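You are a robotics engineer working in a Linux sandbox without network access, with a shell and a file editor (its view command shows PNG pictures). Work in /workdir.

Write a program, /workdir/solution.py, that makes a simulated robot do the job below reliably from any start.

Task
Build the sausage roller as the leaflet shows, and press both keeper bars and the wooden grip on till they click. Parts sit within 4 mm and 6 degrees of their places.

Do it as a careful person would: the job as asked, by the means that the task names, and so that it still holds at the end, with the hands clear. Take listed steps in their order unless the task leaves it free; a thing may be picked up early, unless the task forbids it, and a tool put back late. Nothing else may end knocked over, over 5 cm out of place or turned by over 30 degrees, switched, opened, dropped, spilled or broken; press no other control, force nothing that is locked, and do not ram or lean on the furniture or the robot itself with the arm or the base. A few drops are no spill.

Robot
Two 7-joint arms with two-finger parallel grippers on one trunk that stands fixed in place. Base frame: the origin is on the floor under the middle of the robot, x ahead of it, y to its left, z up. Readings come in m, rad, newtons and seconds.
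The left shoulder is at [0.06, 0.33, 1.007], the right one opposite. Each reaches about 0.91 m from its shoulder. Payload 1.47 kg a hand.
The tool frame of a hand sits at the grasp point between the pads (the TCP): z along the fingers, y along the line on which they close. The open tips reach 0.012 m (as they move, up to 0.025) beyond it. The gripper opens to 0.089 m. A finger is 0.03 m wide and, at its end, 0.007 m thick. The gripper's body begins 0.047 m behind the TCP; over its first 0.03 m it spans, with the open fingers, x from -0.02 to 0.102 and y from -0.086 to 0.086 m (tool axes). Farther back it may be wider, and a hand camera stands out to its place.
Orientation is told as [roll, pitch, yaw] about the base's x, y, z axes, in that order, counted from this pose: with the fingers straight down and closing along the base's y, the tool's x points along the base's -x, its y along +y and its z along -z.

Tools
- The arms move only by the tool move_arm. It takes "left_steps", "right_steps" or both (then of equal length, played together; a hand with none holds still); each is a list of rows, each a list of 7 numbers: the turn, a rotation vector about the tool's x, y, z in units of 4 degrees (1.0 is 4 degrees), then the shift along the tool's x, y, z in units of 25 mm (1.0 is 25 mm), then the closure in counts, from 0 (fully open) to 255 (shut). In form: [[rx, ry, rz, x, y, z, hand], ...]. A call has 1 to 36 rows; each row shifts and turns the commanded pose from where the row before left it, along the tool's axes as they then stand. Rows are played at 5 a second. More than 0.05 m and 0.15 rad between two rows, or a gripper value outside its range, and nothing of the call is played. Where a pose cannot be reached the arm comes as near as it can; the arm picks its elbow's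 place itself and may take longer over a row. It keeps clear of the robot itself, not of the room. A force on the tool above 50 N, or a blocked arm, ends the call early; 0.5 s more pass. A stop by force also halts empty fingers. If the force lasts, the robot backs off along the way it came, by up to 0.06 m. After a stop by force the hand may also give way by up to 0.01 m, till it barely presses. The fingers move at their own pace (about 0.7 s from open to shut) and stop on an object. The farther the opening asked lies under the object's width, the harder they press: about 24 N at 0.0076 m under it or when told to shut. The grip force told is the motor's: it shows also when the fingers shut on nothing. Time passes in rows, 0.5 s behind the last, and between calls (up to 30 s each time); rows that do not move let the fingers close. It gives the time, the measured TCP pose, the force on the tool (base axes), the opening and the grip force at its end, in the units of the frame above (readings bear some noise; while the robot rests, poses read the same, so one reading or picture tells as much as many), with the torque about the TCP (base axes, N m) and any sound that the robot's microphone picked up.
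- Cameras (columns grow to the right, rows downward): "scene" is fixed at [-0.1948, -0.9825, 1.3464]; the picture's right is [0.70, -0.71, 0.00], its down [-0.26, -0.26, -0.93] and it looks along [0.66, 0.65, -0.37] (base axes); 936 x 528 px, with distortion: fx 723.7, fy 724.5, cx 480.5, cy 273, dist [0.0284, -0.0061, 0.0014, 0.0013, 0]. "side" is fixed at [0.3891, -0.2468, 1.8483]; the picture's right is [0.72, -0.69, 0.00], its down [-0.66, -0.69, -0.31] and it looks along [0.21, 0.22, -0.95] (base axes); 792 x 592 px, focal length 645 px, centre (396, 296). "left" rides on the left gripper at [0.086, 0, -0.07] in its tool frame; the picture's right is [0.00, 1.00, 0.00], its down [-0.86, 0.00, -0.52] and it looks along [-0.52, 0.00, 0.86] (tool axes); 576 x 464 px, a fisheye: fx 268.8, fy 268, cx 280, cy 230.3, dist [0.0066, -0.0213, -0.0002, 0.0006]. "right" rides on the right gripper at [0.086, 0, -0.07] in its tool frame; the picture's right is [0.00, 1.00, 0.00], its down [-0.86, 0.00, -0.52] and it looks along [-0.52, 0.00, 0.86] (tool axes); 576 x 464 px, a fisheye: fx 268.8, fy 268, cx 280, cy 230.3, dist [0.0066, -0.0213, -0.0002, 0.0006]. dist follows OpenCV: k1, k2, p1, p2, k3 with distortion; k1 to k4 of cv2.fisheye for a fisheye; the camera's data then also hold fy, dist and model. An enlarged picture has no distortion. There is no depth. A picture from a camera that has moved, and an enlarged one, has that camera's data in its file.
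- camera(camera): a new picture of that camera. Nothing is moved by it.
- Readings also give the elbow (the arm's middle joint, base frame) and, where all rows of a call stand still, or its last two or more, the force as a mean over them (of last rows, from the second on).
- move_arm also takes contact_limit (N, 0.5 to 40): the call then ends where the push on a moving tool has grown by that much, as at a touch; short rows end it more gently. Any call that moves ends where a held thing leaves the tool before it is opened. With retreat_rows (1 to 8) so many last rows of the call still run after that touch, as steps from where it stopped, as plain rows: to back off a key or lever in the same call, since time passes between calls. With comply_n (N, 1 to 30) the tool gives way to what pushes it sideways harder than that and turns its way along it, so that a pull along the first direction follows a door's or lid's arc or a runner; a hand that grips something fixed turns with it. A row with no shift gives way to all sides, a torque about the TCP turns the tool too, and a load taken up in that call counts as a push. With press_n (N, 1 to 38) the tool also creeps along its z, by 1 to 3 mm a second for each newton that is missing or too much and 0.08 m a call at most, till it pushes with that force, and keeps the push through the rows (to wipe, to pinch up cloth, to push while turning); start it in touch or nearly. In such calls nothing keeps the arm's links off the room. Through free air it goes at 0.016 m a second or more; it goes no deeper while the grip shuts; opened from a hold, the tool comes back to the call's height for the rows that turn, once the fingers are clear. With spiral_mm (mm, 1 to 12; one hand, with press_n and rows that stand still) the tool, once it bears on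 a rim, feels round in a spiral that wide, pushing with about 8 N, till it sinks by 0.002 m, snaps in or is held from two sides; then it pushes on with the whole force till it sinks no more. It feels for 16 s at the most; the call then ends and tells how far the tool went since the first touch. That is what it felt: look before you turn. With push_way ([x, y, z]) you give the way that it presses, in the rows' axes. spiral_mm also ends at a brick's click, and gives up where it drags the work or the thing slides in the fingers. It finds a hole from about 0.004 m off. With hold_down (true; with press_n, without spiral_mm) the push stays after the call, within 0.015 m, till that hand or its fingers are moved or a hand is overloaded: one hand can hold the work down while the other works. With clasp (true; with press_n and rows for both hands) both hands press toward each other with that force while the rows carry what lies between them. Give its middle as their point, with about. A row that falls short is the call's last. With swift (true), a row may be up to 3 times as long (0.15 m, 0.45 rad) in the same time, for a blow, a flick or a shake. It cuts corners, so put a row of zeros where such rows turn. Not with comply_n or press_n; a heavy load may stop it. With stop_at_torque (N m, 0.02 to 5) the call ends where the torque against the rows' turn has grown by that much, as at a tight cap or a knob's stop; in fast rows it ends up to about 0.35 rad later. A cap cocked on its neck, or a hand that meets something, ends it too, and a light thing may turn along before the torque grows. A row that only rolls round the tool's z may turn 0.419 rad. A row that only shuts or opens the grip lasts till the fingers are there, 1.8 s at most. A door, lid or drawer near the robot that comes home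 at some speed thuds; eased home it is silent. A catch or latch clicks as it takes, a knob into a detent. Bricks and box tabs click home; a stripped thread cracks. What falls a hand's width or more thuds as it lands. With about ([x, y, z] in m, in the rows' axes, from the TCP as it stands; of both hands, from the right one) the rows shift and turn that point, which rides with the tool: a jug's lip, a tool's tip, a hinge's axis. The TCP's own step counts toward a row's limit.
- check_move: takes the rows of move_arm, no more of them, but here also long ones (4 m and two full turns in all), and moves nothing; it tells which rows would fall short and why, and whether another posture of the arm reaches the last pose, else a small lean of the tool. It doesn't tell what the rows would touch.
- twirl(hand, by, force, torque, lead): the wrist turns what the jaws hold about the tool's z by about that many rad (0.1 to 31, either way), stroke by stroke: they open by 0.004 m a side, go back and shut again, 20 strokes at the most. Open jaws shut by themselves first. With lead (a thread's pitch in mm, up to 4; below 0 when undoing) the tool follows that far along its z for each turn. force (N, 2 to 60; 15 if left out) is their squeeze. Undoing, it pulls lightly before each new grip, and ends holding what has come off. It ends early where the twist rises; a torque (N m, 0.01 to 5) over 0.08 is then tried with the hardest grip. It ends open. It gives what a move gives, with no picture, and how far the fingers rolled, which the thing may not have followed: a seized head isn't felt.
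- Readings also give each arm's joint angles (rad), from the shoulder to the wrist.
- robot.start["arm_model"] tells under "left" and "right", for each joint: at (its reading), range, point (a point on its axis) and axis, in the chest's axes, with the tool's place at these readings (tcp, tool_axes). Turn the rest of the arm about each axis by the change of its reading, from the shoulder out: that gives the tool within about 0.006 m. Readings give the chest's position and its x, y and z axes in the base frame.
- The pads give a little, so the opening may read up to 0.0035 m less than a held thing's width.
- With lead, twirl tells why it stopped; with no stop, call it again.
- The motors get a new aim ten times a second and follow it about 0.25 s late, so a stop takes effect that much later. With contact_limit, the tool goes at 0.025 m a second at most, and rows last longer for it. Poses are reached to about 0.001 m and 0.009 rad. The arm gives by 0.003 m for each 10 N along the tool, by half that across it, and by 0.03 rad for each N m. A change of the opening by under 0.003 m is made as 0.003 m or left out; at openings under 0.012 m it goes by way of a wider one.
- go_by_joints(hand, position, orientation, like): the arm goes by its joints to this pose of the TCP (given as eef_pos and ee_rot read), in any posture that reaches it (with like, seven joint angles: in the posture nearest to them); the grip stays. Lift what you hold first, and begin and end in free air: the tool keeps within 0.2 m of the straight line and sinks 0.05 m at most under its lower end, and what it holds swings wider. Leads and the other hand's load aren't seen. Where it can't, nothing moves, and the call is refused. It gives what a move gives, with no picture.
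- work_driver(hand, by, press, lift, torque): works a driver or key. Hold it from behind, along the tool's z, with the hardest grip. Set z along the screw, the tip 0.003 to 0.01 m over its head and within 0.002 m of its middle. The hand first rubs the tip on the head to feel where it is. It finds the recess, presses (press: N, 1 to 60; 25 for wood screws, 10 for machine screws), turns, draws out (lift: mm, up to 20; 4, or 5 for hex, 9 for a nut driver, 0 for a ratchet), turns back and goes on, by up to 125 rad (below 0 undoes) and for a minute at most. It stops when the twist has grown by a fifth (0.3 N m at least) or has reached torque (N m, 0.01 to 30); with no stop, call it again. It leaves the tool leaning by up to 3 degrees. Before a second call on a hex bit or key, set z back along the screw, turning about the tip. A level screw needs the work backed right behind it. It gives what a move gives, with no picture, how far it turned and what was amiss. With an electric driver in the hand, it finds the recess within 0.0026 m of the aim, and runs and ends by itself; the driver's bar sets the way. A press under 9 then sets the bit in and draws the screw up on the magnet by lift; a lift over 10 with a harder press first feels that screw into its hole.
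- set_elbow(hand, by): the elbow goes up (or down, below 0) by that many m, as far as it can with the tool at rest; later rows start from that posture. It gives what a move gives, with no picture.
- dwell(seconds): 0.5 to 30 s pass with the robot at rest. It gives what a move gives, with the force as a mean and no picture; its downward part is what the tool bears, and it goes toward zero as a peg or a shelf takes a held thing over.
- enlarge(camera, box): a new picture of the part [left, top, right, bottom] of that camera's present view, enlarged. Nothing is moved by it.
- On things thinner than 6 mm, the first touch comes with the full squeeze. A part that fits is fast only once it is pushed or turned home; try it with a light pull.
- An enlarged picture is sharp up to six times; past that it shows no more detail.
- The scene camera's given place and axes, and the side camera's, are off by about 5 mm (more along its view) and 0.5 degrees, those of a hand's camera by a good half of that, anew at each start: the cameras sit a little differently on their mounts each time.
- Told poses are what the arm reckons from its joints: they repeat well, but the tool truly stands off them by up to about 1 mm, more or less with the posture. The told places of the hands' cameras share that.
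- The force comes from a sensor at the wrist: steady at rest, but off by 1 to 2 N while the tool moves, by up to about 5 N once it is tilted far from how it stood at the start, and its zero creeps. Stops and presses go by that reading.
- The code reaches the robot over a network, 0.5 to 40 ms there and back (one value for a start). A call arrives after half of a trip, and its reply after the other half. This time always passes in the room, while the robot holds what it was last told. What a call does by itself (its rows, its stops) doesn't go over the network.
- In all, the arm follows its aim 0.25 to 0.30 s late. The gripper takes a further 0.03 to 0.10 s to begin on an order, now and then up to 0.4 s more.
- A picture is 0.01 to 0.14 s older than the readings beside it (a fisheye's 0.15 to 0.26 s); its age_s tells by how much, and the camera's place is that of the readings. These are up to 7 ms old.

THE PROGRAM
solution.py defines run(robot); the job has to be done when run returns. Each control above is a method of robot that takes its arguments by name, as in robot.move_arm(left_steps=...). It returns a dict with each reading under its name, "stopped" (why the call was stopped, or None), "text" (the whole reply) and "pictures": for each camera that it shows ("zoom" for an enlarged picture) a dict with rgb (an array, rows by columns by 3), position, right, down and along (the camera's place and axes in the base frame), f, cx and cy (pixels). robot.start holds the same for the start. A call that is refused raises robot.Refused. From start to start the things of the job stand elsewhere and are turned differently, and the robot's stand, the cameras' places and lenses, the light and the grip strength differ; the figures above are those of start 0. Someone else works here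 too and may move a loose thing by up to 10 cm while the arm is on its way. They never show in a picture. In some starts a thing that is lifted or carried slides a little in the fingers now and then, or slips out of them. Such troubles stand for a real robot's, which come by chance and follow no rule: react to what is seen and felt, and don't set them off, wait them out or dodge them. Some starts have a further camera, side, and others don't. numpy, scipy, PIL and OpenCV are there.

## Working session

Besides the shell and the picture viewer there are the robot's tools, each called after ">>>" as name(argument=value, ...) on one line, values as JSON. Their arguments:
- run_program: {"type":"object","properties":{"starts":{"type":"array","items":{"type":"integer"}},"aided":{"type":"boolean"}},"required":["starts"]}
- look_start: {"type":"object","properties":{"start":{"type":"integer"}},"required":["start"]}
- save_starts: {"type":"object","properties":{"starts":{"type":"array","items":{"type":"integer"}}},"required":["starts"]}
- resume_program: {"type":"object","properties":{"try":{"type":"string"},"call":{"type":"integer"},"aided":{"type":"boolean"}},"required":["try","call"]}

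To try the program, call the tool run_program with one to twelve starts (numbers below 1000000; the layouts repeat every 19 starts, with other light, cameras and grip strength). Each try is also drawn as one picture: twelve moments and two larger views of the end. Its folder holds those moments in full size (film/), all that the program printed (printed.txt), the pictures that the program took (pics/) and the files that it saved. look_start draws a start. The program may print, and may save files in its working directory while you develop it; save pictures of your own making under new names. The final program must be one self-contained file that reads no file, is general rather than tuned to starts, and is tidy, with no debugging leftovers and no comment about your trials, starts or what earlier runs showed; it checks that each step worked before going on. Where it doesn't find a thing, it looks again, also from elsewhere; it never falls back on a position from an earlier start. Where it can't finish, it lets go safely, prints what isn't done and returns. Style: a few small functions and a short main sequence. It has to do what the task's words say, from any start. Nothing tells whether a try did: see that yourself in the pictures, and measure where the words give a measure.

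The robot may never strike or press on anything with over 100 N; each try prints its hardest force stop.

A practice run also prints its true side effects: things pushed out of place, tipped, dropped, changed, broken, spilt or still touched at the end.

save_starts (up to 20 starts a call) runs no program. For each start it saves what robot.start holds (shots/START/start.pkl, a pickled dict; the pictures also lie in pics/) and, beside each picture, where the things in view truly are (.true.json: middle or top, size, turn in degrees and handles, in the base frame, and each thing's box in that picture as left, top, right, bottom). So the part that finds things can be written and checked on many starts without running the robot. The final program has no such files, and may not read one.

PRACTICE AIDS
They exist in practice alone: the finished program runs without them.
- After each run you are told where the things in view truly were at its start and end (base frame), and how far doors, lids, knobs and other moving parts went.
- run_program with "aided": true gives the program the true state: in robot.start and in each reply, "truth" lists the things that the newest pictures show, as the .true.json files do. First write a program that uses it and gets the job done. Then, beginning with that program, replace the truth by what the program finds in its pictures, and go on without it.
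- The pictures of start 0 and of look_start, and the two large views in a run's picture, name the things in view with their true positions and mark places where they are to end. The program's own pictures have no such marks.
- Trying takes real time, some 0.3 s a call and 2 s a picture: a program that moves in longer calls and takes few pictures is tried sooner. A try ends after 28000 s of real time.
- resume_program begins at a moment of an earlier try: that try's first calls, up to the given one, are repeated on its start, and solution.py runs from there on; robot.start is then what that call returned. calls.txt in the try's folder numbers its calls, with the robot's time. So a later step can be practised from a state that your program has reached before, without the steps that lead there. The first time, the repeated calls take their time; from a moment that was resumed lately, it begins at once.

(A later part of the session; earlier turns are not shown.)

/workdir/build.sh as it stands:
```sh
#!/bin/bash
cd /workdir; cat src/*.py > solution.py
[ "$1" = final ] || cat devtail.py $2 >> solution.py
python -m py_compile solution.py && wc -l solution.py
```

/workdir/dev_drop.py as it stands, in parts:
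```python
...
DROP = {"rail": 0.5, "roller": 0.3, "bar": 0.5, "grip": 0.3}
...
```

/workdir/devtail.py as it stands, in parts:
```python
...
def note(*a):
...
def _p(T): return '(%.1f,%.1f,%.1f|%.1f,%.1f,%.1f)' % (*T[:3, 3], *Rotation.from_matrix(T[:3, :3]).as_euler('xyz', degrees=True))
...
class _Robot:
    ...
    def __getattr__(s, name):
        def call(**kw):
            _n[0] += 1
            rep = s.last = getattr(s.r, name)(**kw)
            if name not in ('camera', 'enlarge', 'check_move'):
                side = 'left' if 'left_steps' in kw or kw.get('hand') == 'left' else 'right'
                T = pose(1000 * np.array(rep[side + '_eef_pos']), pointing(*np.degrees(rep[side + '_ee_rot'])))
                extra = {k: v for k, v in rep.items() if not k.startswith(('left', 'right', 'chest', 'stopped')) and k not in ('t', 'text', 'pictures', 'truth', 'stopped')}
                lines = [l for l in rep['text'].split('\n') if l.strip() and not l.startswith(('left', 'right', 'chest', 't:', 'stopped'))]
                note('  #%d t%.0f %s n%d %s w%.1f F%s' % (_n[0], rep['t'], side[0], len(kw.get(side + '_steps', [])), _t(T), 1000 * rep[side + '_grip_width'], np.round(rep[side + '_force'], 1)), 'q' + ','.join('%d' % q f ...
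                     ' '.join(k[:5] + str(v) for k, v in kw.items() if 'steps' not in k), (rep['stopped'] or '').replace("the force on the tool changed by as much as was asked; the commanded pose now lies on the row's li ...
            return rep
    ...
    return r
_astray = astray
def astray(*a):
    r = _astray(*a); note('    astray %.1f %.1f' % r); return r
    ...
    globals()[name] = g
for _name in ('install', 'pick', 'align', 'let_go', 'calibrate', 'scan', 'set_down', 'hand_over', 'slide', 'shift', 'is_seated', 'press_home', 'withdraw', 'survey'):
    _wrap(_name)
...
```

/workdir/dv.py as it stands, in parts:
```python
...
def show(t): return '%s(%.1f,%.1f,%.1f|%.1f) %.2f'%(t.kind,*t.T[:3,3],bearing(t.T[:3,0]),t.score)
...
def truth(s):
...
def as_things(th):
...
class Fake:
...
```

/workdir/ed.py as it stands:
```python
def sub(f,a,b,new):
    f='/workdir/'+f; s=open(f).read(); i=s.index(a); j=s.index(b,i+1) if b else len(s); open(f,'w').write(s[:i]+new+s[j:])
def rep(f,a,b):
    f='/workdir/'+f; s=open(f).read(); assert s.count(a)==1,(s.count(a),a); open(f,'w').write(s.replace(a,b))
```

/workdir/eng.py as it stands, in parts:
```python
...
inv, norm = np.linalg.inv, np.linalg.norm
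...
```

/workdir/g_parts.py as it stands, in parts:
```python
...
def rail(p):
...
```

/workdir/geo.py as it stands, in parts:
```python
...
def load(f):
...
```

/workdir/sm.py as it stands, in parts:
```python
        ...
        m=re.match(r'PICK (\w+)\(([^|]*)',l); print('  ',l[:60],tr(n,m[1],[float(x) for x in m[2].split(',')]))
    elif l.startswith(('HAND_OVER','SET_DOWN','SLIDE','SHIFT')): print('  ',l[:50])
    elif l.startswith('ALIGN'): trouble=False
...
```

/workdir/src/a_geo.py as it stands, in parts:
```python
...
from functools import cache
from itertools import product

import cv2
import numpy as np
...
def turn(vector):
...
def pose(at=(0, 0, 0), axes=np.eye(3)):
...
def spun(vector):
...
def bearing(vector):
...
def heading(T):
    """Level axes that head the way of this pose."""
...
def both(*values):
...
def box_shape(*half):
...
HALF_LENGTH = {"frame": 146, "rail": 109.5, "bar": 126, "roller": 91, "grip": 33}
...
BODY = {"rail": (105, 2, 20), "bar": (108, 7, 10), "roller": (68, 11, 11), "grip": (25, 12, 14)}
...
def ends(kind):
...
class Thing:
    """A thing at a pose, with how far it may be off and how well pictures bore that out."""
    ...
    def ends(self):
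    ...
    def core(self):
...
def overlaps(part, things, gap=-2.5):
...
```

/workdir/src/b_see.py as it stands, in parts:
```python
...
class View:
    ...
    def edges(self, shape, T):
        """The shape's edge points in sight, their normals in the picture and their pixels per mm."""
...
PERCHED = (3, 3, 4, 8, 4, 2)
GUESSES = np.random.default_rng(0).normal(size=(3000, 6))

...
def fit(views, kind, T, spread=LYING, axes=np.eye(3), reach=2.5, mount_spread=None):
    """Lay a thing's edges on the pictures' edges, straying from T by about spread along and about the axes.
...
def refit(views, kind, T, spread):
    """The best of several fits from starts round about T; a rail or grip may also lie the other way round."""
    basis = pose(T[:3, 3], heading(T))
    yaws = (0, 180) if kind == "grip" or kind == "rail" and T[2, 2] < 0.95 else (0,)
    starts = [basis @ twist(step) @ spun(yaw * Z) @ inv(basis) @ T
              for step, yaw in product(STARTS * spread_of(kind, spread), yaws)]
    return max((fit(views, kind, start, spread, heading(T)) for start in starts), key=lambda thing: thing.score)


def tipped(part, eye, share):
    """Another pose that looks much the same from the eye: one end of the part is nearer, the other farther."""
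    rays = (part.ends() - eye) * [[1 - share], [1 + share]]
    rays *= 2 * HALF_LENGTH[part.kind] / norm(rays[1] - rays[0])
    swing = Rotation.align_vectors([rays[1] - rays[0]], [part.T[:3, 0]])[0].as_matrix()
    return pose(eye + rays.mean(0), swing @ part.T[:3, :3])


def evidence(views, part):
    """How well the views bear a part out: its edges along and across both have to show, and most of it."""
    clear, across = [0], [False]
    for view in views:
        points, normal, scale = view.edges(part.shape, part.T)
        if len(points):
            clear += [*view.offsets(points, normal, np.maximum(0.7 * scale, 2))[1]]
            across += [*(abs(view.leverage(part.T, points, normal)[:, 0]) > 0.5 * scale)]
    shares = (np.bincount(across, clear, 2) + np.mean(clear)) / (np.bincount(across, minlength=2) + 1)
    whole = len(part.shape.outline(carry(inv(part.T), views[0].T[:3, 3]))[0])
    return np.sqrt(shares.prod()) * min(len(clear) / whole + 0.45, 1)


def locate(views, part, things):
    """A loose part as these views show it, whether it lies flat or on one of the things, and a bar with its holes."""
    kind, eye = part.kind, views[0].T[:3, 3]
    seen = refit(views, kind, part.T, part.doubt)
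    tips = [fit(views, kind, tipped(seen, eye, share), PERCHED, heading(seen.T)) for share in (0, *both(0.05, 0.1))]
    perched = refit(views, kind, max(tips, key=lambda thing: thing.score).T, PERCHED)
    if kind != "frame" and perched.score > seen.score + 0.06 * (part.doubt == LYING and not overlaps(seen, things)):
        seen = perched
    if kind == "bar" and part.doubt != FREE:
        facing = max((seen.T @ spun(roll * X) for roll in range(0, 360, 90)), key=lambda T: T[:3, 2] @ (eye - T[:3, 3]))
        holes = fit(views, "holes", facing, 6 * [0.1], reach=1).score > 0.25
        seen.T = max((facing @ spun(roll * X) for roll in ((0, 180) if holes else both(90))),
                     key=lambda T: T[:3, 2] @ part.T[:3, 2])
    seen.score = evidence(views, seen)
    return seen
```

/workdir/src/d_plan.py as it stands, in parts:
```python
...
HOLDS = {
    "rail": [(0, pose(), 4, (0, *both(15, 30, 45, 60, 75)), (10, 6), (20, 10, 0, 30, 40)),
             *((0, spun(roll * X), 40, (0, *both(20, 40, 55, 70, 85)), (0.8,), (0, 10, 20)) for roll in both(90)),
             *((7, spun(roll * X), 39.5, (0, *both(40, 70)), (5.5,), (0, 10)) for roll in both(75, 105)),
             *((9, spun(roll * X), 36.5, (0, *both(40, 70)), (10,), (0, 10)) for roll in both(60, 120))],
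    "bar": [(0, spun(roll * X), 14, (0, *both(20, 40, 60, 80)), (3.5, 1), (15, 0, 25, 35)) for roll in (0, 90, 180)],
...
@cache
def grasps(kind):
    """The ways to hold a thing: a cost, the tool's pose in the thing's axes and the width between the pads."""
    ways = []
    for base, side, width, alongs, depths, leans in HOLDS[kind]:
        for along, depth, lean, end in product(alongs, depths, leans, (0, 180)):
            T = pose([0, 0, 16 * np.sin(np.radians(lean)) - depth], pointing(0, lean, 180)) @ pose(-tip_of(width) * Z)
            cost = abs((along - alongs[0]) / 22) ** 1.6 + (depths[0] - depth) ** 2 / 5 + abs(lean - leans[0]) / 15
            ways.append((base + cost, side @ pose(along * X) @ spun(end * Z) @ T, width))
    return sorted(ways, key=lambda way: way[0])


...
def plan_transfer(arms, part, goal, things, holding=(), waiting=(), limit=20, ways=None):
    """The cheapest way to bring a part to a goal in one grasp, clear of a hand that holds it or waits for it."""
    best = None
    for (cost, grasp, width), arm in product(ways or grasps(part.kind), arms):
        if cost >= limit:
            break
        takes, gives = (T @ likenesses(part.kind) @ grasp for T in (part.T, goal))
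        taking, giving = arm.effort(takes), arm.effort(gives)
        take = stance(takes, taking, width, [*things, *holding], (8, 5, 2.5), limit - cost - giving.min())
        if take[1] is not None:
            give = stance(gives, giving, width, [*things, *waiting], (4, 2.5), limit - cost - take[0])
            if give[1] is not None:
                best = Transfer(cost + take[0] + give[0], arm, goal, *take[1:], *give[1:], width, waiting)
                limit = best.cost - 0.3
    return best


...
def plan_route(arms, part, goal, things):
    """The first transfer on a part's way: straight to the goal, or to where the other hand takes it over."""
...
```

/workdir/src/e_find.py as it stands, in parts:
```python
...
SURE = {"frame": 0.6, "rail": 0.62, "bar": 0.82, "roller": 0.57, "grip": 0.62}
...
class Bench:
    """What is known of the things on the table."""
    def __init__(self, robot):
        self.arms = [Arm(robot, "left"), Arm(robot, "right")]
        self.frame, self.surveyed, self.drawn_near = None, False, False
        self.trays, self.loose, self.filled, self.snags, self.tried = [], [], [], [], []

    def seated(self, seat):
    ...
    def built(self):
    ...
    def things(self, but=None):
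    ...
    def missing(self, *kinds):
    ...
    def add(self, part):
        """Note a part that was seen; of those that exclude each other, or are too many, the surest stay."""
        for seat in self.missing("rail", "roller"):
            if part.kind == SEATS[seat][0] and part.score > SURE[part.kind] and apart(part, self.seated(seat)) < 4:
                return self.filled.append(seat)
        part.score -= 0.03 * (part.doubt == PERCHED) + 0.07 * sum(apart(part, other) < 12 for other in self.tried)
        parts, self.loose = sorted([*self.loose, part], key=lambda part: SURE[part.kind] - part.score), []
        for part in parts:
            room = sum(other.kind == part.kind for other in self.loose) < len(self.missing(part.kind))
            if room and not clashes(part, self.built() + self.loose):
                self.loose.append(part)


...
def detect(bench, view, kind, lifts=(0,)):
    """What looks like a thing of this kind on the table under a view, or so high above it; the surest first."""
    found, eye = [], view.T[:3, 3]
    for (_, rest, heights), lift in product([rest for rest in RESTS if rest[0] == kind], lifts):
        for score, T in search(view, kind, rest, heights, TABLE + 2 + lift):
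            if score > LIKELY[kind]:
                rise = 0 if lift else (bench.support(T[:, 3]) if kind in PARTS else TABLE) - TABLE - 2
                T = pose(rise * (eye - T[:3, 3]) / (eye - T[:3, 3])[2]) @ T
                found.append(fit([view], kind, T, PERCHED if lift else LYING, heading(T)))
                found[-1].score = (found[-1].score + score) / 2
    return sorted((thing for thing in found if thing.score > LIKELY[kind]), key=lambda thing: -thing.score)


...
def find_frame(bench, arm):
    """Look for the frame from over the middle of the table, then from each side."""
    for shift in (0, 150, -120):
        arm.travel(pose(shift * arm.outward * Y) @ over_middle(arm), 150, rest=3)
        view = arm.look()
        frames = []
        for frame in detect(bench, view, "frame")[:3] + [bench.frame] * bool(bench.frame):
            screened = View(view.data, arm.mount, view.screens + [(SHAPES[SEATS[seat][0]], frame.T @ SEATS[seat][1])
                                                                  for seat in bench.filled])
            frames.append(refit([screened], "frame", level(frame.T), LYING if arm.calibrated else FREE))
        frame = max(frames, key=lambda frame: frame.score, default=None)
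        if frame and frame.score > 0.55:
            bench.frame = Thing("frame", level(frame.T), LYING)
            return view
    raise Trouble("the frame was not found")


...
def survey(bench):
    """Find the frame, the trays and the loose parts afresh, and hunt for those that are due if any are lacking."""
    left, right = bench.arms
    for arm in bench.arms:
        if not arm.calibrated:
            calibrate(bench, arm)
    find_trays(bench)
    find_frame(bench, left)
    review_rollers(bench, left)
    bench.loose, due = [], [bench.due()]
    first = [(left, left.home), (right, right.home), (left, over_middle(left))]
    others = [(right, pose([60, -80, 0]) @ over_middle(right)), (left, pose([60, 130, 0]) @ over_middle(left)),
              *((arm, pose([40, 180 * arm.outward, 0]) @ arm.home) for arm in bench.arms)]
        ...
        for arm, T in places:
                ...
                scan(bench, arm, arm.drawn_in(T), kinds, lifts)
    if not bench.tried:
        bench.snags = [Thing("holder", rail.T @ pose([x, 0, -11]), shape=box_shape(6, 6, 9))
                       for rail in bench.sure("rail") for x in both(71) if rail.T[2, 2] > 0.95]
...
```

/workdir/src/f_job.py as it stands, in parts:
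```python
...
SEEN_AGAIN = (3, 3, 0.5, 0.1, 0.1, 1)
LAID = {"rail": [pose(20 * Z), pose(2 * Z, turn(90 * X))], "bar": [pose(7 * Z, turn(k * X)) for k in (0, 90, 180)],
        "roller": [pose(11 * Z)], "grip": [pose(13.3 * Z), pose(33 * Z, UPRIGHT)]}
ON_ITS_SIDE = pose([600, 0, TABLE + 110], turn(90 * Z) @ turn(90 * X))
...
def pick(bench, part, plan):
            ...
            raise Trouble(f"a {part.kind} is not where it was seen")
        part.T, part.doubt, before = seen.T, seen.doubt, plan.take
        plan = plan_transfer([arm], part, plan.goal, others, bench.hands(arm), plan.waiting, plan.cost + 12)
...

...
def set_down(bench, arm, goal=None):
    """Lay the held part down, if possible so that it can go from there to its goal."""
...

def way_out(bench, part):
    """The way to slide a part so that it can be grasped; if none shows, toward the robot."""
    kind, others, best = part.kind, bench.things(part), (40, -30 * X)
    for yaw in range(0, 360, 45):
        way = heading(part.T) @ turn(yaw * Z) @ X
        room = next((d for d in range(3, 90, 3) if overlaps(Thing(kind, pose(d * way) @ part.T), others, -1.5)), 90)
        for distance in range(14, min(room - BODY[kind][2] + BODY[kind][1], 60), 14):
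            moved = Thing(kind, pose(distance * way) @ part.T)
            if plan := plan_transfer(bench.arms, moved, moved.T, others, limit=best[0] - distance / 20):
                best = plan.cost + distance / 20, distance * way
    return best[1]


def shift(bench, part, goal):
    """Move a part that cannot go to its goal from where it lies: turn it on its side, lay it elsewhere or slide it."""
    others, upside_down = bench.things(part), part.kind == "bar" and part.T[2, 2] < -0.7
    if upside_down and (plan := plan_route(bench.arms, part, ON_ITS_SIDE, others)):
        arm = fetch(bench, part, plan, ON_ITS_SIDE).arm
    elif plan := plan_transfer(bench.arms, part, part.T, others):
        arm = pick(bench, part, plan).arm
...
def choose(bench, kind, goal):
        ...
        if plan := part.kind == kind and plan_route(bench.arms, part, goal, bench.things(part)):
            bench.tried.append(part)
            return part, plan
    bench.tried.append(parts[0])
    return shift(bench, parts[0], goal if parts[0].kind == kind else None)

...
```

```bash
cd /workdir && export OMP_NUM_THREADS=1 && cat > p.py <<'EOF'
from ed import *
sub('src/b_see.py','def tipped(','def evidence','''def look_alikes(part, eye):
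    """Poses that look much the same from the eye: with one end nearer and the other farther, or a rail rolled."""
    for share in (0, *both(0.04, 0.1)):
        rays = (part.ends() - eye) * [[1 - share], [1 + share]]
        rays *= 2 * HALF_LENGTH[part.kind] / norm(rays[1] - rays[0])
        swing = Rotation.align_vectors([rays[1] - rays[0]], [part.T[:3, 0]])[0].as_matrix()
        yield pose(eye + rays.mean(0), swing @ part.T[:3, :3])
    if part.kind == "rail":
        yield from (part.T @ spun(roll * X) for roll in both(30))


''')
sub('src/b_see.py','    seen = refit(views, kind, part.T, part.doubt)','    if kind != "frame" and','''    seen = perched = refit(views, kind, part.T, part.doubt)
    for _ in range(2):
        perched = max((fit(views, kind, T, PERCHED, heading(T)) for T in look_alikes(perched, eye)), key=SCORE)
        perched = max(perched, refit(views, kind, perched.T, PERCHED), key=SCORE)
''')
rep('src/b_see.py','key=lambda thing: thing.score)\n\n\ndef look_alikes','key=SCORE)\n\n\ndef look_alikes')
rep('src/b_see.py','''GUESSES = np''','''SCORE = attrgetter("score")
GUESSES = np''')
rep('src/a_geo.py','from itertools import product\n','from itertools import product\nfrom operator import attrgetter\n')
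rep('src/f_job.py','key=lambda thing: thing.score)','key=SCORE)')
rep('src/e_find.py','key=lambda frame: frame.score, default','key=SCORE, default')
rep('src/e_find.py','key=lambda thing: -thing.score)','key=SCORE, reverse=True)')
EOF
python p.py; (python t34.py roller "020_start(30|22|10|28)" 1 | awk '$4=="P" || $5!~/z75[0-6]/' > tmp/a.txt &  python t34.py rail "020_start25" 1 | awk '$5!~/z764/' > tmp/b.txt; wait); cat tmp/a.txt tmp/b.txt | awk '{print $1,$2,$12,$13,$14,$15,$16,$17}' | paste - - 
```

```text
20_10 729 new 2 P 0.75 roll -0	20_10 764 new 3 P 0.78 roll 3
20_10 778 new 21 P 0.60 roll 5	20_10 888 new 1 P 0.73 roll -4
20_10 894 new 2 P 0.70 roll -0	20_22 167 new 2 P 0.66 roll 5
20_22 196 new 2 P 0.88 roll -12	20_22 340 new 1 P 0.84 roll 12
20_28 259 new 3 P 0.78 roll -13	20_28 295 new 29 P 0.76 roll -1
20_28 453 new 2 P 0.76 roll -6	20_30 274 new 1 P 0.71 roll 17
20_30 278 new 30 P 0.67 roll -0	20_30 299 new 1 P 0.71 roll -6
20_30 359 new 1 P 0.69 roll 15	20_30 361 new 24 P 0.70 roll 17
20_30 362 new 32 P 0.64 roll 8	20_30 380 new 1 P 0.72 roll -7
20_30 462 new 31 P 0.54 roll -4	20_30 500 new 20 P 0.58 roll -14
20_30 606 new 12 P 0.60 roll -11	20_30 620 new 2 P 0.80 roll 4
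20_30 764 new 5 P 0.72 roll 0	20_30 1015 new 0 P 0.82 roll -12
20_30 1185 new 25 P 0.69 roll -9	20_30 1200 new 37 P 0.47 roll -1
20_30 1201 new 24 P 0.70 roll 13	20_30 1237 new 40 P 0.68 roll -15
20_25 72 new 3 P 0.70 roll 78	20_25 133 new 9 P 0.71 roll 97
20_25 182 new 9 P 0.70 roll 99	20_25 241 new 47 P 0.38 roll 98
20_25 245 new 9 P 0.73 roll 99	20_25 295 new 9 P 0.71 roll 98
20_25 347 new 3 P 0.74 roll 77	20_25 391 new 1 P 0.68 roll 64
20_25 451 new 9 P 0.67 roll 99	20_25 453 new 32 P 0.39 roll 96
20_25 482 new 1 P 0.67 roll 64	20_25 542 new 9 P 0.67 roll 98
20_25 543 new 32 P 0.36 roll 97	20_25 546 new 31 P 0.41 roll 96
20_25 568 new 1 P 0.69 roll 64	20_25 628 new 9 P 0.67 roll 99
20_25 631 new 31 P 0.44 roll 96	20_25 659 new 1 P 0.83 roll 65
20_25 678 new 1 P 0.66 roll 65	20_25 730 new 1 P 0.72 roll 64
20_25 733 new 29 P 0.38 roll 97	20_25 761 new 1 P 0.66 roll 64
20_25 819 new 9 P 0.68 roll 99	20_25 820 new 16 P 0.41 roll 98
20_25 823 new 30 P 0.42 roll 97	20_25 865 new 9 P 0.68 roll 99
20_25 925 new 1 P 0.68 roll 64	20_25 926 new 30 P 0.36 roll 97
20_25 928 new 29 P 0.45 roll 97	20_25 955 new 1 P 0.83 roll 65
```

```bash
cd /workdir && export OMP_NUM_THREADS=1
cat > dev_flip.py <<'EOF'


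# ---- pretend a bar lies upside down
_choose = choose; _flipped = [0]
def choose(bench, kind, goal):
    st = bench.arms[0].robot.start
    if any(np.allclose(st['left_eef_pos'], pickle.load(open(f'/workdir/shots/{n}/start.pkl', 'rb'))['left_eef_pos'], atol=2e-4) for n in (2, 16)):
        for k in DROP: DROP[k] = 0
        if kind == 'bar' and not _flipped[0]:
            _flipped[0] = 1
            bars = [p for p in bench.loose if p.kind == 'bar']; bars[0].T = bars[0].T @ spun(180 * X); note('PRETEND upside down')
    return _choose(bench, kind, goal)
EOF
cat > p.py <<'EOF'
from ed import *
rep('devtail.py',"'slide', 'shift',","'slide', 'drag', 'review_rollers', 'shift',")
rep('devtail.py',"            _n[0] += 1\n","            _n[0] += 1\n            if _n[0] > 1300: raise RuntimeError('too many calls')\n")
rep('devtail.py',"_astray = astray\n","""_locate = locate
def locate(views, part, things):
    _quiet[0] += 1; r = _locate(views, part, things); _quiet[0] -= 1
    note('    locate', [v.n for v in views], part.kind, _p(r.T), 'from', _p(part.T), '%.2f' % r.score, 'P' * (r.doubt == PERCHED))
    _fits.append(([v.n for v in views], part.kind, part.T, r.T)); pickle.dump(_fits, open('fits.pkl', 'wb'))
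    return r
_evidence = evidence
def evidence(views, part):
    r = _evidence(views, part)
    if not _quiet[0]: note('    evidence %.2f' % r)
    return r
_astray = astray
""")
rep('sm.py',"'SLIDE','SHIFT')","'SLIDE','SHIFT','DRAG','PRESS_HOME','PRETEND')")
EOF
python p.py; cat dev_drop.py dev_flip.py > tmp/both.py; ./build.sh dev tmp/both.py
cat > t36.py <<'EOF'
# offline planning on the stuck states of run 020
from dv import *
import re
for d,n in (('020_start25',376),('020_start25',955),('020_start31',222),('020_start32',129),('020_start32',245)):
    fs=sorted((int(re.findall(r'\d+',f)[-1]),f) for f in glob.glob('runs/'+d+'/state*.pkl'))
    for m,f in fs:
        s=pickle.load(open(f,'rb'))
        if m>=n and any(k=='rail' and T[2,2]<0.9 for k,T,_,_ in s['loose']): break
    b=Bench(Fake(int(d[9:])%19)); b.frame=Thing('frame',s['frame']); b.trays=[Thing(k,T) for k,T in s['trays']]; b.filled=s['filled']; b.loose=[Thing(*x) for x in s['loose']]
    for a in b.arms: a.T=a.aim=a.home
    part=[p for p in b.loose if p.kind=='rail' and p.T[2,2]<0.9][0]; t0=time.time()
    p=plan_transfer(b.arms,part,part.T,b.things(part),limit=45); r=plan_route(b.arms,part,b.seated(b.missing('rail')[0]).T,b.things(part))
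    print(d,m,show(part),'roll %.0f'%np.degrees(np.arctan2(part.T[2,1],part.T[2,2])),'pinch',p and (round(p.cost,1),p.width),'route',r and (round(r.cost,1),r.width),'way',None if p else way_out(b,part),'%.0fs'%(time.time()-t0))
EOF
python t36.py
```

```text
1572 solution.py
020_start25 378 rail(647.3,421.5,754.3|1.8) 0.68 roll 65 pinch None route None way [-30.  -0.  -0.] 3s
020_start25 957 rail(646.5,421.3,754.6|2.0) 0.79 roll 66 pinch None route None way [-30.  -0.  -0.] 4s
020_start31 224 rail(690.0,81.2,741.6|-174.7) 0.75 roll 90 pinch None route None way [-30.  -0.  -0.] 14s
020_start32 135 rail(708.9,150.7,742.2|-5.3) 0.68 roll 90 pinch None route None way [-21.54 -17.89   0.  ] 9s
020_start32 255 rail(709.3,150.8,742.3|-5.5) 0.68 roll 90 pinch None route None way [-21.61 -17.81   0.  ] 10s
```

```bash
cd /workdir && export OMP_NUM_THREADS=1 && python vw.py 3 520 020_start25 955 376 020_start31 222
```

```text
ok
```

View /workdir/tmp/m.png

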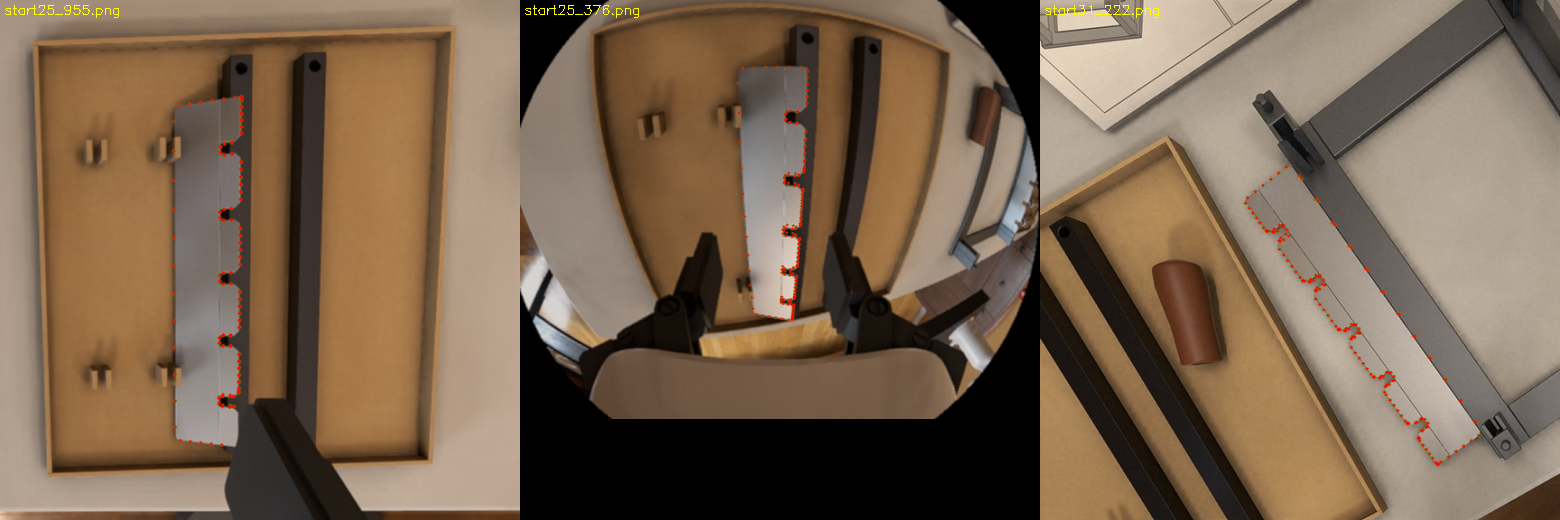

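```bash
cd /workdir && export OMP_NUM_THREADS=1 && cat > p.py <<'EOF'
from ed import *
sub('src/f_job.py','def way_out(','def shift(','''def way_out(bench, part):
    """The way to slide a part so that it can be grasped; if none shows, a long one toward the middle of the reach."""
    kind, others, best = part.kind, bench.things(part), (99, -20 * X)
    for yaw in range(0, 360, 45):
        way, toll = heading(part.T) @ turn(yaw * Z) @ X, 0
        for front in range(3, 78, 3):
            distance = front - BODY[kind][2] + BODY[kind][1]
            ahead, moved = (Thing(kind, pose(d * way) @ part.T) for d in (front, distance))
            if overlaps(ahead, bench.built() + bench.trays + bench.snags, -1.5) or moved.T[0, 3] < 570:
                break
            toll = max(toll, 6 * overlaps(ahead, others, -1.5))
            if distance >= 9 and (distance < 21 or front % 9 == 0):
                plan = plan_transfer(bench.arms, moved, moved.T, others, limit=min(best[0] - toll - distance / 20, 20))
                cost = plan.cost + distance / 20 if plan else 40 + abs(moved.T[0, 3] - 640) / 20 - distance / 20
                best = min(best, (cost + toll, distance * way), key=lambda option: option[0])
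    return best[1]


''')
EOF
python p.py; python t36.py
```

```text
020_start25 378 rail(647.3,421.5,754.3|1.8) 0.68 roll 65 pinch None route None way [-1.67 53.97  0.  ] 11s
020_start25 957 rail(646.5,421.3,754.6|2.0) 0.79 roll 66 pinch None route None way [-1.85 53.97  0.  ] 9s
020_start31 224 rail(690.0,81.2,741.6|-174.7) 0.75 roll 90 pinch None route None way [-53.77  -4.98   0.  ] 28s
020_start32 135 rail(708.9,150.7,742.2|-5.3) 0.68 roll 90 pinch None route None way [-20.77 -17.25   0.  ] 21s
020_start32 255 rail(709.3,150.8,742.3|-5.5) 0.68 roll 90 pinch None route None way [-20.84 -17.17   0.  ] 20s
```

```bash
cd /workdir && export OMP_NUM_THREADS=1 && cat > t37.py <<'EOF'
from dv import *
import re
def load(d,n):
    fs=sorted((int(re.findall(r'\d+',f)[-1]),f) for f in glob.glob('runs/'+d+'/state*.pkl'))
    for m,f in fs:
        s=pickle.load(open(f,'rb'))
        if m>=n and any(k=='rail' and T[2,2]<0.9 for k,T,_,_ in s['loose']): break
    b=Bench(Fake(int(d[9:])%19)); b.frame=Thing('frame',s['frame']); b.trays=[Thing(k,T) for k,T in s['trays']]; b.filled=s['filled']; b.loose=[Thing(*x) for x in s['loose']]
    for a in b.arms: a.T=a.aim=a.home
    b.snags=[Thing("holder", rail.T @ pose([x, 0, -11]), shape=box_shape(6, 6, 9)) for rail in as_things(truth(int(d[9:]))) if rail.kind=='rail' for x in both(71)]
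    return b,[p for p in b.loose if p.kind=='rail' and p.T[2,2]<0.9][0]
if __name__=='__main__':
  for d,n,sg in (('020_start31',222,1),('020_start25',955,-1)):
    b,part=load(d,n); print([show(t) for t in b.things(part) if t.kind!='roller'])
    for dist in (0,6,9,12,15,21,30):
        moved=Thing('rail',pose(dist*sg*Y)@part.T); p=plan_transfer(b.arms,moved,moved.T,b.things(part),limit=45)
        print(dist,p and (round(p.cost,1),p.width),[(t.kind,round(t.distance(moved.core(),60),1)) for t in b.things(part) if t.distance(moved.core(),60)<60])
EOF
python t37.py
```

```text
['frame(697.0,-33.1,740.0|-85.1) 1.00', 'rail(704.0,-114.8,764.0|4.9) 1.00', 'rail tray(714.0,264.6,739.8|177.8) 1.00', 'roller tray(715.0,-385.6,740.0|3.6) 1.00', 'bar(712.3,222.2,750.4|177.9) 0.89', 'bar(714.0,267.3,750.6|178.0) 0.88', 'grip(748.4,176.6,756.8|-21.4) 0.78', 'holder(648.0,361.5,753.0|-2.0) 1.00', 'holder(790.0,356.5,753.0|-2.0) 1.00', 'holder(646.0,316.5,753.0|-2.0) 1.00', 'holder(788.0,311.5,753.0|-2.0) 1.00']
0 None [('frame', np.float64(18.8)), ('rail tray', np.float64(40.5))]
6 None [('frame', np.float64(24.8)), ('rail tray', np.float64(34.5))]
9 None [('frame', np.float64(27.8)), ('rail tray', np.float64(31.5)), ('grip', np.float64(57.8))]
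12 None [('frame', np.float64(30.8)), ('rail tray', np.float64(28.5)), ('grip', np.float64(54.9))]
15 None [('frame', np.float64(33.8)), ('rail tray', np.float64(25.6)), ('grip', np.float64(52.0))]
21 None [('frame', np.float64(39.7)), ('rail tray', np.float64(19.6)), ('grip', np.float64(46.2))]
30 None [('frame', np.float64(48.7)), ('rail tray', np.float64(10.6)), ('grip', np.float64(37.6))]
['frame(680.7,56.8,740.0|-87.8) 1.00', 'rail(683.8,-25.1,764.0|2.2) 1.00', 'rail tray(657.5,398.8,740.1|2.0) 1.00', 'roller tray(666.8,-263.7,740.1|173.8) 1.00', 'bar(658.5,357.0,750.9|1.9) 0.93', 'grip(754.7,195.0,752.7|-6.1) 0.77', 'bar(689.6,-36.4,777.4|1.9) 0.77', 'holder(584.0,490.5,753.0|2.0) 1.00', 'holder(726.0,495.5,753.0|2.0) 1.00', 'holder(585.0,445.5,753.0|2.0) 1.00', 'holder(727.0,450.5,753.0|2.0) 1.00']
0 None [('rail tray', np.float64(10.5)), ('bar', np.float64(57.6)), ('holder', np.float64(20.4)), ('holder', np.float64(20.4))]
6 None [('rail tray', np.float64(10.5)), ('bar', np.float64(51.6)), ('holder', np.float64(26.4)), ('holder', np.float64(26.4))]
9 None [('rail tray', np.float64(10.5)), ('bar', np.float64(48.6)), ('holder', np.float64(29.4)), ('holder', np.float64(29.4))]
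12 None [('rail tray', np.float64(10.5)), ('bar', np.float64(45.6)), ('holder', np.float64(32.4)), ('holder', np.float64(32.4))]
15 None [('rail tray', np.float64(10.5)), ('bar', np.float64(42.6)), ('holder', np.float64(35.4)), ('holder', np.float64(35.4))]
21 None [('rail tray', np.float64(10.5)), ('bar', np.float64(36.6)), ('holder', np.float64(41.4)), ('holder', np.float64(41.4))]
30 None [('rail tray', np.float64(10.5)), ('bar', np.float64(27.6)), ('holder', np.float64(50.3)), ('holder', np.float64(50.4))]
```

```bash
cd /workdir && export OMP_NUM_THREADS=1 && cat > p.py <<'EOF'
from ed import *
sub('src/d_plan.py','''             *((7, spun(roll * X), 39.5''','''    "bar": [''','')
rep('src/d_plan.py','''(0.8,), (0, 10, 20)) for roll in both(90)),
''','''(0.8,), (0, 10, 20)) for roll in both(90))],
''')
sub('src/d_plan.py','def grasps(','        for along, depth','''def grasps(kind, roll=0):
    """The ways to hold a thing: a cost, the tool's pose in the thing's axes and the width between the pads.

    A rail that leans, rolled by so much, may also be taken from straight above by its upper and lower edges.
    """
    ways, (width, height) = [], abs(turn(roll * X)[1:, 1:]) @ [4, 40]
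    leaning = [(3, spun(-roll * X), width, (0, *both(25, 50, 75)), (height / 2 - 1.2, height / 2 - 2.5), (0, 10))]
    for base, side, width, alongs, depths, leans in HOLDS[kind] + leaning * (5 < abs(abs(roll) - 90) < 40):
''')
rep('src/d_plan.py','''    best = None
    for (cost, grasp, width), arm in product(ways or grasps(part.kind), arms):''','''    best, roll = None, round(bearing(part.T[2, [2, 1]])) if part.kind == "rail" else 0
    for (cost, grasp, width), arm in product(ways or grasps(part.kind, roll), arms):''')
rep('src/f_job.py','range(3, 78, 3)','range(3, 111, 3)')
rep('src/f_job.py','''            if overlaps(ahead, bench.built() + bench.trays + bench.snags, -1.5) or moved.T[0, 3] < 570:
''','''            if overlaps(ahead, fixed, -1.5) or way[0] < 0 and moved.T[0, 3] < bench.frame.T[0, 3] - 90:
''')
rep('src/f_job.py','''    kind, others, best = part.kind, bench.things(part), (99, -20 * X)
''','''    kind, others, best = part.kind, bench.things(part), (99, -20 * X)
    fixed = [thing for thing in others if thing not in bench.loose]
''')
rep('src/f_job.py',"40 + abs(moved.T[0, 3] - 640) / 20 - distance / 20","40 + abs(moved.T[0, 3] - 640) / 20 - min(distance, 50) / 20")
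rep('src/e_find.py','self.snags, self.tried =','self.snags, self.doubted =')
rep('src/e_find.py','for other in self.tried)','for other in self.doubted)')
rep('src/e_find.py','    if not bench.tried:\n','    if not bench.snags:\n')
rep('src/f_job.py','            bench.tried.append(part)\n','            bench.doubted.append(part)\n')
rep('src/f_job.py','    bench.tried.append(parts[0])\n','    bench.doubted.append(parts[0])\n')
rep('src/f_job.py','''        part.T, part.doubt, before =''','''        if seen.score > SURE[part.kind]:
            bench.doubted = [other for other in bench.doubted if other is not part]
        part.T, part.doubt, before =''')
EOF
python p.py; cat >> t37.py <<'EOF'
    t0=time.time(); print(way_out(b,part),time.time()-t0)
EOF
python t37.py | cut -c1-60; ./build.sh dev tmp/both.py
```

```text
['frame(697.0,-33.1,740.0|-85.1) 1.00', 'rail(704.0,-114.8,7
0 None [('frame', np.float64(18.8)), ('rail tray', np.float6
6 None [('frame', np.float64(24.8)), ('rail tray', np.float6
9 None [('frame', np.float64(27.8)), ('rail tray', np.float6
12 None [('frame', np.float64(30.8)), ('rail tray', np.float
15 None [('frame', np.float64(33.8)), ('rail tray', np.float
21 None [('frame', np.float64(39.7)), ('rail tray', np.float
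30 None [('frame', np.float64(48.7)), ('rail tray', np.float
[-53.77  -4.98   0.  ] 19.347712993621826
['frame(680.7,56.8,740.0|-87.8) 1.00', 'rail(683.8,-25.1,764
0 (np.float64(4.4), np.float64(38.16876487800724)) [('rail t
6 (np.float64(4.4), np.float64(38.16876487800724)) [('rail t
9 (np.float64(4.4), np.float64(38.16876487800724)) [('rail t
12 (np.float64(4.4), np.float64(38.16876487800724)) [('rail 
15 (np.float64(4.4), np.float64(38.16876487800724)) [('rail 
21 (np.float64(6.6), np.float64(38.16876487800724)) [('rail 
30 None [('rail tray', np.float64(10.5)), ('bar', np.float64
[ 6.58 -6.14  0.  ] 1.2144591808319092
1582 solution.py
```

>>> run_program(starts=[2,16,31,32,25,10], aided=true)

```text
start 2: the program ran to its end; ended at 866 s after 518 calls; force stops 0; side effects: none; picture: runs/021_start2/film.png
truly, at the start (base frame, m): sausage roller frame middle [0.679, 0.036, 0.767], turned -93.0 degrees; notched side rail middle [0.668, 0.42, 0.764], turned 0.0 degrees; notched side rail middle [0.668, 0.375, 0.764], turned 0.0 degrees; steel roller middle [0.563, -0.275, 0.755], turned -95.0 degrees; steel roller middle [0.615, -0.28, 0.755], turned -95.0 degrees; steel roller middle [0.666, -0.285, 0.755], turned -95.0 degrees; steel roller middle [0.718, -0.29, 0.755], turned -95.0 degrees; steel roller middle [0.77, -0.295, 0.755], turned -95.0 degrees; black keeper bar middle [0.668, 0.33, 0.751], turned -90.0 degrees; black keeper bar middle [0.668, 0.285, 0.751], turned -90.0 degrees; wooden roller grip middle [0.571, 0.234, 0.757], turned 11.0 degrees; roller rail tray middle [0.668, 0.327, 0.751], turned -90.0 degrees
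truly, at the end (base frame, m): sausage roller frame middle [0.679, 0.036, 0.767], turned -93.0 degrees; notched side rail middle [0.684, 0.144, 0.765], turned -3.0 degrees; notched side rail middle [0.676, -0.02, 0.765], turned -3.0 degrees; steel roller middle [0.76, 0.058, 0.776], turned -93.0 degrees; steel roller middle [0.721, 0.06, 0.776], turned -93.0 degrees; steel roller middle [0.68, 0.062, 0.776], turned -93.0 degrees; steel roller middle [0.64, 0.064, 0.776], turned -93.0 degrees; steel roller middle [0.6, 0.066, 0.776], turned -93.0 degrees; black keeper bar middle [0.676, -0.02, 0.792], turned -93.0 degrees; black keeper bar middle [0.684, 0.144, 0.792], turned -93.0 degrees; wooden roller grip middle [0.674, -0.068, 0.779], turned 40.0 degrees; roller rail tray middle [0.668, 0.326, 0.751], turned -90.0 degrees; roller tray middle [0.668, -0.285, 0.747], turned -95.0 degrees
The sausage roller is built.
calls 518 cpu 258

start 16: the program ran to its end; ended at 1158 s after 636 calls; force stops 0; side effects: none; picture: runs/021_start16/film.png
truly, at the start (base frame, m): sausage roller frame middle [0.663, -0.089, 0.767], turned -76.0 degrees; notched side rail middle [0.67, 0.326, 0.764], turned -4.0 degrees; notched side rail middle [0.667, 0.281, 0.764], turned -4.0 degrees; steel roller middle [0.561, -0.432, 0.755], turned -87.0 degrees; steel roller middle [0.613, -0.429, 0.755], turned -87.0 degrees; steel roller middle [0.664, -0.427, 0.755], turned -87.0 degrees; steel roller middle [0.716, -0.424, 0.755], turned -87.0 degrees; steel roller middle [0.768, -0.421, 0.755], turned -87.0 degrees; black keeper bar middle [0.664, 0.236, 0.751], turned -94.0 degrees; black keeper bar middle [0.661, 0.192, 0.751], turned -94.0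 degrees; wooden roller grip middle [0.622, 0.151, 0.757], turned 83.0 degrees; roller tray middle [0.665, -0.427, 0.747], turned -87.0 degrees; roller rail tray middle [0.664, 0.233, 0.751], turned -94.0 degrees
truly, at the end (base frame, m): sausage roller frame middle [0.663, -0.088, 0.767], turned -76.0 degrees; notched side rail middle [0.637, 0.016, 0.765], turned 14.0 degrees; notched side rail middle [0.677, -0.143, 0.765], turned 14.0 degrees; steel roller middle [0.735, -0.043, 0.776], turned 104.0 degrees; steel roller middle [0.696, -0.054, 0.776], turned 104.0 degrees; steel roller middle [0.657, -0.063, 0.776], turned 104.0 degrees; steel roller middle [0.619, -0.073, 0.776], turned 104.0 degrees; steel roller middle [0.58, -0.083, 0.776], turned 104.0 degrees; black keeper bar middle [0.637, 0.016, 0.792], turned -76.0 degrees; black keeper bar middle [0.677, -0.143, 0.792], turned -76.0 degrees; wooden roller grip middle [0.689, -0.19, 0.779], turned 103.0 degrees; roller tray middle [0.666, -0.426, 0.747], turned -87.0 degrees; roller rail tray middle [0.664, 0.234, 0.751], turned -94.0 degrees
Looking again: the right arm did not arrive (stopped in row 6 (right hand): the held thing left the tool; the commanded pose is now the measured one)
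Looking again: the right arm did not arrive (stopped in row 8 (right hand): the held thing left the tool; the commanded pose is now the measured one)
Looking again: a part does not come up
Looking again: the left arm did not arrive (stopped in row 16 (left hand): the held thing left the tool; the commanded pose is now the measured one)
The sausage roller is built.
calls 636 cpu 397

start 31: the program ran to its end; ended at 1069 s after 622 calls; force stops 0; side effects: none; picture: runs/021_start31/film.png
truly, at the start (base frame, m): sausage roller frame middle [0.7, -0.058, 0.767], turned -85.0 degrees; notched side rail middle [0.719, 0.359, 0.764], turned -2.0 degrees; notched side rail middle [0.717, 0.314, 0.764], turned -2.0 degrees; steel roller middle [0.613, -0.392, 0.755], turned -86.0 degrees; steel roller middle [0.665, -0.389, 0.755], turned -86.0 degrees; steel roller middle [0.717, -0.385, 0.755], turned -86.0 degrees; steel roller middle [0.769, -0.382, 0.755], turned -86.0 degrees; steel roller middle [0.821, -0.379, 0.755], turned -86.0 degrees; black keeper bar middle [0.716, 0.269, 0.751], turned -92.0 degrees; black keeper bar middle [0.714, 0.224, 0.751], turned -92.0 degrees; wooden roller grip middle [0.749, 0.177, 0.757], turned 69.0 degrees
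truly, at the end (base frame, m): sausage roller frame middle [0.7, -0.058, 0.767], turned -85.0 degrees; notched side rail middle [0.69, 0.049, 0.765], turned 5.0 degrees; notched side rail middle [0.705, -0.115, 0.765], turned 5.0 degrees; steel roller middle [0.777, -0.026, 0.776], turned 95.0 degrees; steel roller middle [0.738, -0.029, 0.776], turned 95.0 degrees; steel roller middle [0.697, -0.032, 0.776], turned 95.0 degrees; steel roller middle [0.658, -0.035, 0.776], turned 95.0 degrees; steel roller middle [0.617, -0.039, 0.776], turned 95.0 degrees; black keeper bar middle [0.691, 0.049, 0.792], turned -85.0 degrees; black keeper bar middle [0.705, -0.114, 0.792], turned -85.0 degrees; wooden roller grip middle [0.709, -0.162, 0.779], turned -48.0 degrees; roller tray middle [0.71, -0.386, 0.747], turned -86.0 degrees; roller rail tray middle [0.716, 0.265, 0.751], turned -92.0 degrees; camp grill knob middle [0.72, 0.375, 0.603], turned -90.0 degrees; camp grill knob middle [0.72, 0.311, 0.603], turned -90.0 degrees; burner tube middle [0.723, -0.37, 0.597], turned -90.0 degrees
Looking again: INJECTED DROP of a rail
Looking again: INJECTED DROP of a rail
Looking again: INJECTED DROP of a roller
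Looking again: INJECTED DROP of a bar
Looking again: INJECTED DROP of a grip
The sausage roller is built.
calls 622 cpu 417

start 32: the program ran to its end; ended at 2210 s after 1034 calls; force stops 0; side effects: none; picture: runs/021_start32/film.png
truly, at the start (base frame, m): sausage roller frame middle [0.7, -0.009, 0.767], turned 84.0 degrees; notched side rail middle [0.722, 0.398, 0.764], turned -6.0 degrees; notched side rail middle [0.717, 0.354, 0.764], turned -6.0 degrees; steel roller middle [0.621, -0.315, 0.755], turned -90.0 degrees; steel roller middle [0.673, -0.315, 0.755], turned -90.0 degrees; steel roller middle [0.725, -0.315, 0.755], turned -90.0 degrees; steel roller middle [0.777, -0.315, 0.755], turned -90.0 degrees; steel roller middle [0.829, -0.315, 0.755], turned -90.0 degrees; black keeper bar middle [0.713, 0.309, 0.751], turned -96.0 degrees; black keeper bar middle [0.708, 0.264, 0.751], turned -96.0 degrees; wooden roller grip middle [0.664, 0.228, 0.758], turned -21.0 degrees
truly, at the end (base frame, m): sausage roller frame middle [0.702, -0.007, 0.767], turned 84.0 degrees; notched side rail middle [0.707, 0.049, 0.765], turned -6.0 degrees; notched side rail middle [0.69, -0.114, 0.765], turned -6.0 degrees; steel roller middle [0.779, -0.042, 0.776], turned -96.0 degrees; steel roller middle [0.739, -0.038, 0.776], turned -96.0 degrees; steel roller middle [0.699, -0.033, 0.776], turned -96.0 degrees; steel roller middle [0.659, -0.029, 0.776], turned -96.0 degrees; steel roller middle [0.619, -0.024, 0.776], turned -96.0 degrees; black keeper bar middle [0.708, 0.049, 0.792], turned -96.0 degrees; black keeper bar middle [0.69, -0.114, 0.792], turned -96.0 degrees; wooden roller grip middle [0.713, 0.096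, 0.779], turned 127.0 degrees; roller rail tray middle [0.715, 0.318, 0.751], turned -96.0 degrees; roller tray middle [0.728, -0.315, 0.747], turned -90.0 degrees
Looking again: INJECTED DROP of a rail
Looking again: INJECTED DROP of a rail
Looking again: INJECTED DROP of a bar
Looking again: INJECTED DROP of a bar
Looking again: INJECTED DROP of a grip
Looking again: INJECTED DROP of a grip
The sausage roller is built.
calls 1034 cpu 1203

start 25: the program ran to its end; ended at 1080 s after 629 calls; force stops 1, the hardest at 50 N; side effects: none; picture: runs/021_start25/film.png
truly, at the start (base frame, m): sausage roller frame middle [0.681, 0.031, 0.767], turned -88.0 degrees; notched side rail middle [0.655, 0.493, 0.764], turned 2.0 degrees; notched side rail middle [0.656, 0.448, 0.764], turned 2.0 degrees; steel roller middle [0.56, -0.252, 0.755], turned -96.0 degrees; steel roller middle [0.612, -0.258, 0.755], turned -96.0 degrees; steel roller middle [0.663, -0.264, 0.755], turned -96.0 degrees; steel roller middle [0.715, -0.269, 0.755], turned -96.0 degrees; steel roller middle [0.767, -0.275, 0.755], turned -96.0 degrees; black keeper bar middle [0.658, 0.403, 0.751], turned -88.0 degrees; black keeper bar middle [0.659, 0.358, 0.751], turned -88.0 degrees; wooden roller grip middle [0.755, 0.196, 0.754], turned 176.0 degrees; roller rail tray middle [0.658, 0.4, 0.751], turned -88.0 degrees
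truly, at the end (base frame, m): sausage roller frame middle [0.683, 0.031, 0.767], turned -88.0 degrees; notched side rail middle [0.685, -0.025, 0.765], turned 2.0 degrees; notched side rail middle [0.678, 0.139, 0.765], turned 3.0 degrees; steel roller middle [0.761, 0.061, 0.776], turned -87.0 degrees; steel roller middle [0.722, 0.058, 0.776], turned -88.0 degrees; steel roller middle [0.682, 0.057, 0.776], turned -87.0 degrees; steel roller middle [0.642, 0.055, 0.776], turned -87.0 degrees; steel roller middle [0.602, 0.053, 0.776], turned -88.0 degrees; black keeper bar middle [0.685, -0.025, 0.792], turned -87.0 degrees; black keeper bar middle [0.678, 0.139, 0.792], turned 93.0 degrees; wooden roller grip middle [0.688, -0.073, 0.779], turned 55.0 degrees; roller rail tray middle [0.658, 0.399, 0.751], turned -88.0 degrees; roller tray middle [0.663, -0.265, 0.747], turned -96.0 degrees
Looking again: INJECTED DROP of a roller
Looking again: INJECTED DROP of a roller
Looking again: the left arm did not arrive (stopped in row 4 (left hand): the held thing left the tool; the commanded pose is now the measured one)
Looking again: INJECTED DROP of a bar
Looking again: INJECTED DROP of a bar
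The sausage roller is built.
calls 629 cpu 384

start 10: the program ran to its end; ended at 2727 s after 1300 calls; force stops 0; side effects: none; picture: runs/021_start10/film.png
truly, at the start (base frame, m): sausage roller frame middle [0.685, -0.057, 0.767], turned 172.0 degrees; notched side rail middle [0.688, 0.367, 0.764], turned 3.0 degrees; notched side rail middle [0.69, 0.322, 0.764], turned 3.0 degrees; steel roller middle [0.621, -0.357, 0.755], turned -88.0 degrees; steel roller middle [0.673, -0.355, 0.755], turned -88.0 degrees; steel roller middle [0.725, -0.354, 0.755], turned -88.0 degrees; steel roller middle [0.777, -0.352, 0.755], turned -88.0 degrees; steel roller middle [0.829, -0.35, 0.755], turned -88.0 degrees; black keeper bar middle [0.692, 0.277, 0.751], turned -87.0 degrees; black keeper bar middle [0.694, 0.232, 0.751], turned -87.0 degrees; wooden roller grip middle [0.696, 0.184, 0.777], turned -87.0 degrees; roller rail tray middle [0.692, 0.274, 0.751], turned -87.0 degrees
truly, at the end (base frame, m): sausage roller frame middle [0.657, -0.055, 0.767], turned 173.0 degrees; notched side rail middle [0.601, -0.048, 0.765], turned 83.0 degrees; notched side rail middle [0.764, -0.067, 0.765], turned -97.0 degrees; steel roller middle [0.692, 0.022, 0.776], turned -7.0 degrees; steel roller middle [0.683, -0.057, 0.776], turned -7.0 degrees; steel roller middle [0.688, -0.018, 0.776], turned -7.0 degrees; steel roller middle [0.678, -0.097, 0.776], turned -7.0 degrees; steel roller middle [0.673, -0.137, 0.776], turned -7.0 degrees; black keeper bar middle [0.764, -0.067, 0.792], turned -7.0 degrees; black keeper bar middle [0.601, -0.048, 0.792], turned 173.0 degrees; wooden roller grip middle [0.146, 0.122, 0.059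], turned 89.0 degrees; roller rail tray middle [0.696, 0.269, 0.751], turned -86.0 degrees; roller tray middle [0.722, -0.354, 0.747], turned -88.0 degrees
Looking again: INJECTED DROP of a rail
Looking again: INJECTED DROP of a rail
Looking again: the left arm did not arrive (stopped in row 4 (left hand): the held thing left the tool; the commanded pose is now the measured one)
Looking again: the left arm did not arrive (None)
Looking again: a rail does not go into its seat
Looking again: INJECTED DROP of a roller
Looking again: the right arm did not arrive (None)
Looking again: INJECTED DROP of a roller
Looking again: the right arm did not arrive (None)
Looking again: INJECTED DROP of a grip
Looking again: INJECTED DROP of a grip
Looking again: the left arm did not arrive (stopped in row 3 (left hand): the held thing left the tool; the commanded pose is now the measured one)
Looking again: no grip was found
EXC RuntimeError('too many calls')
calls 1301 cpu 2063
```

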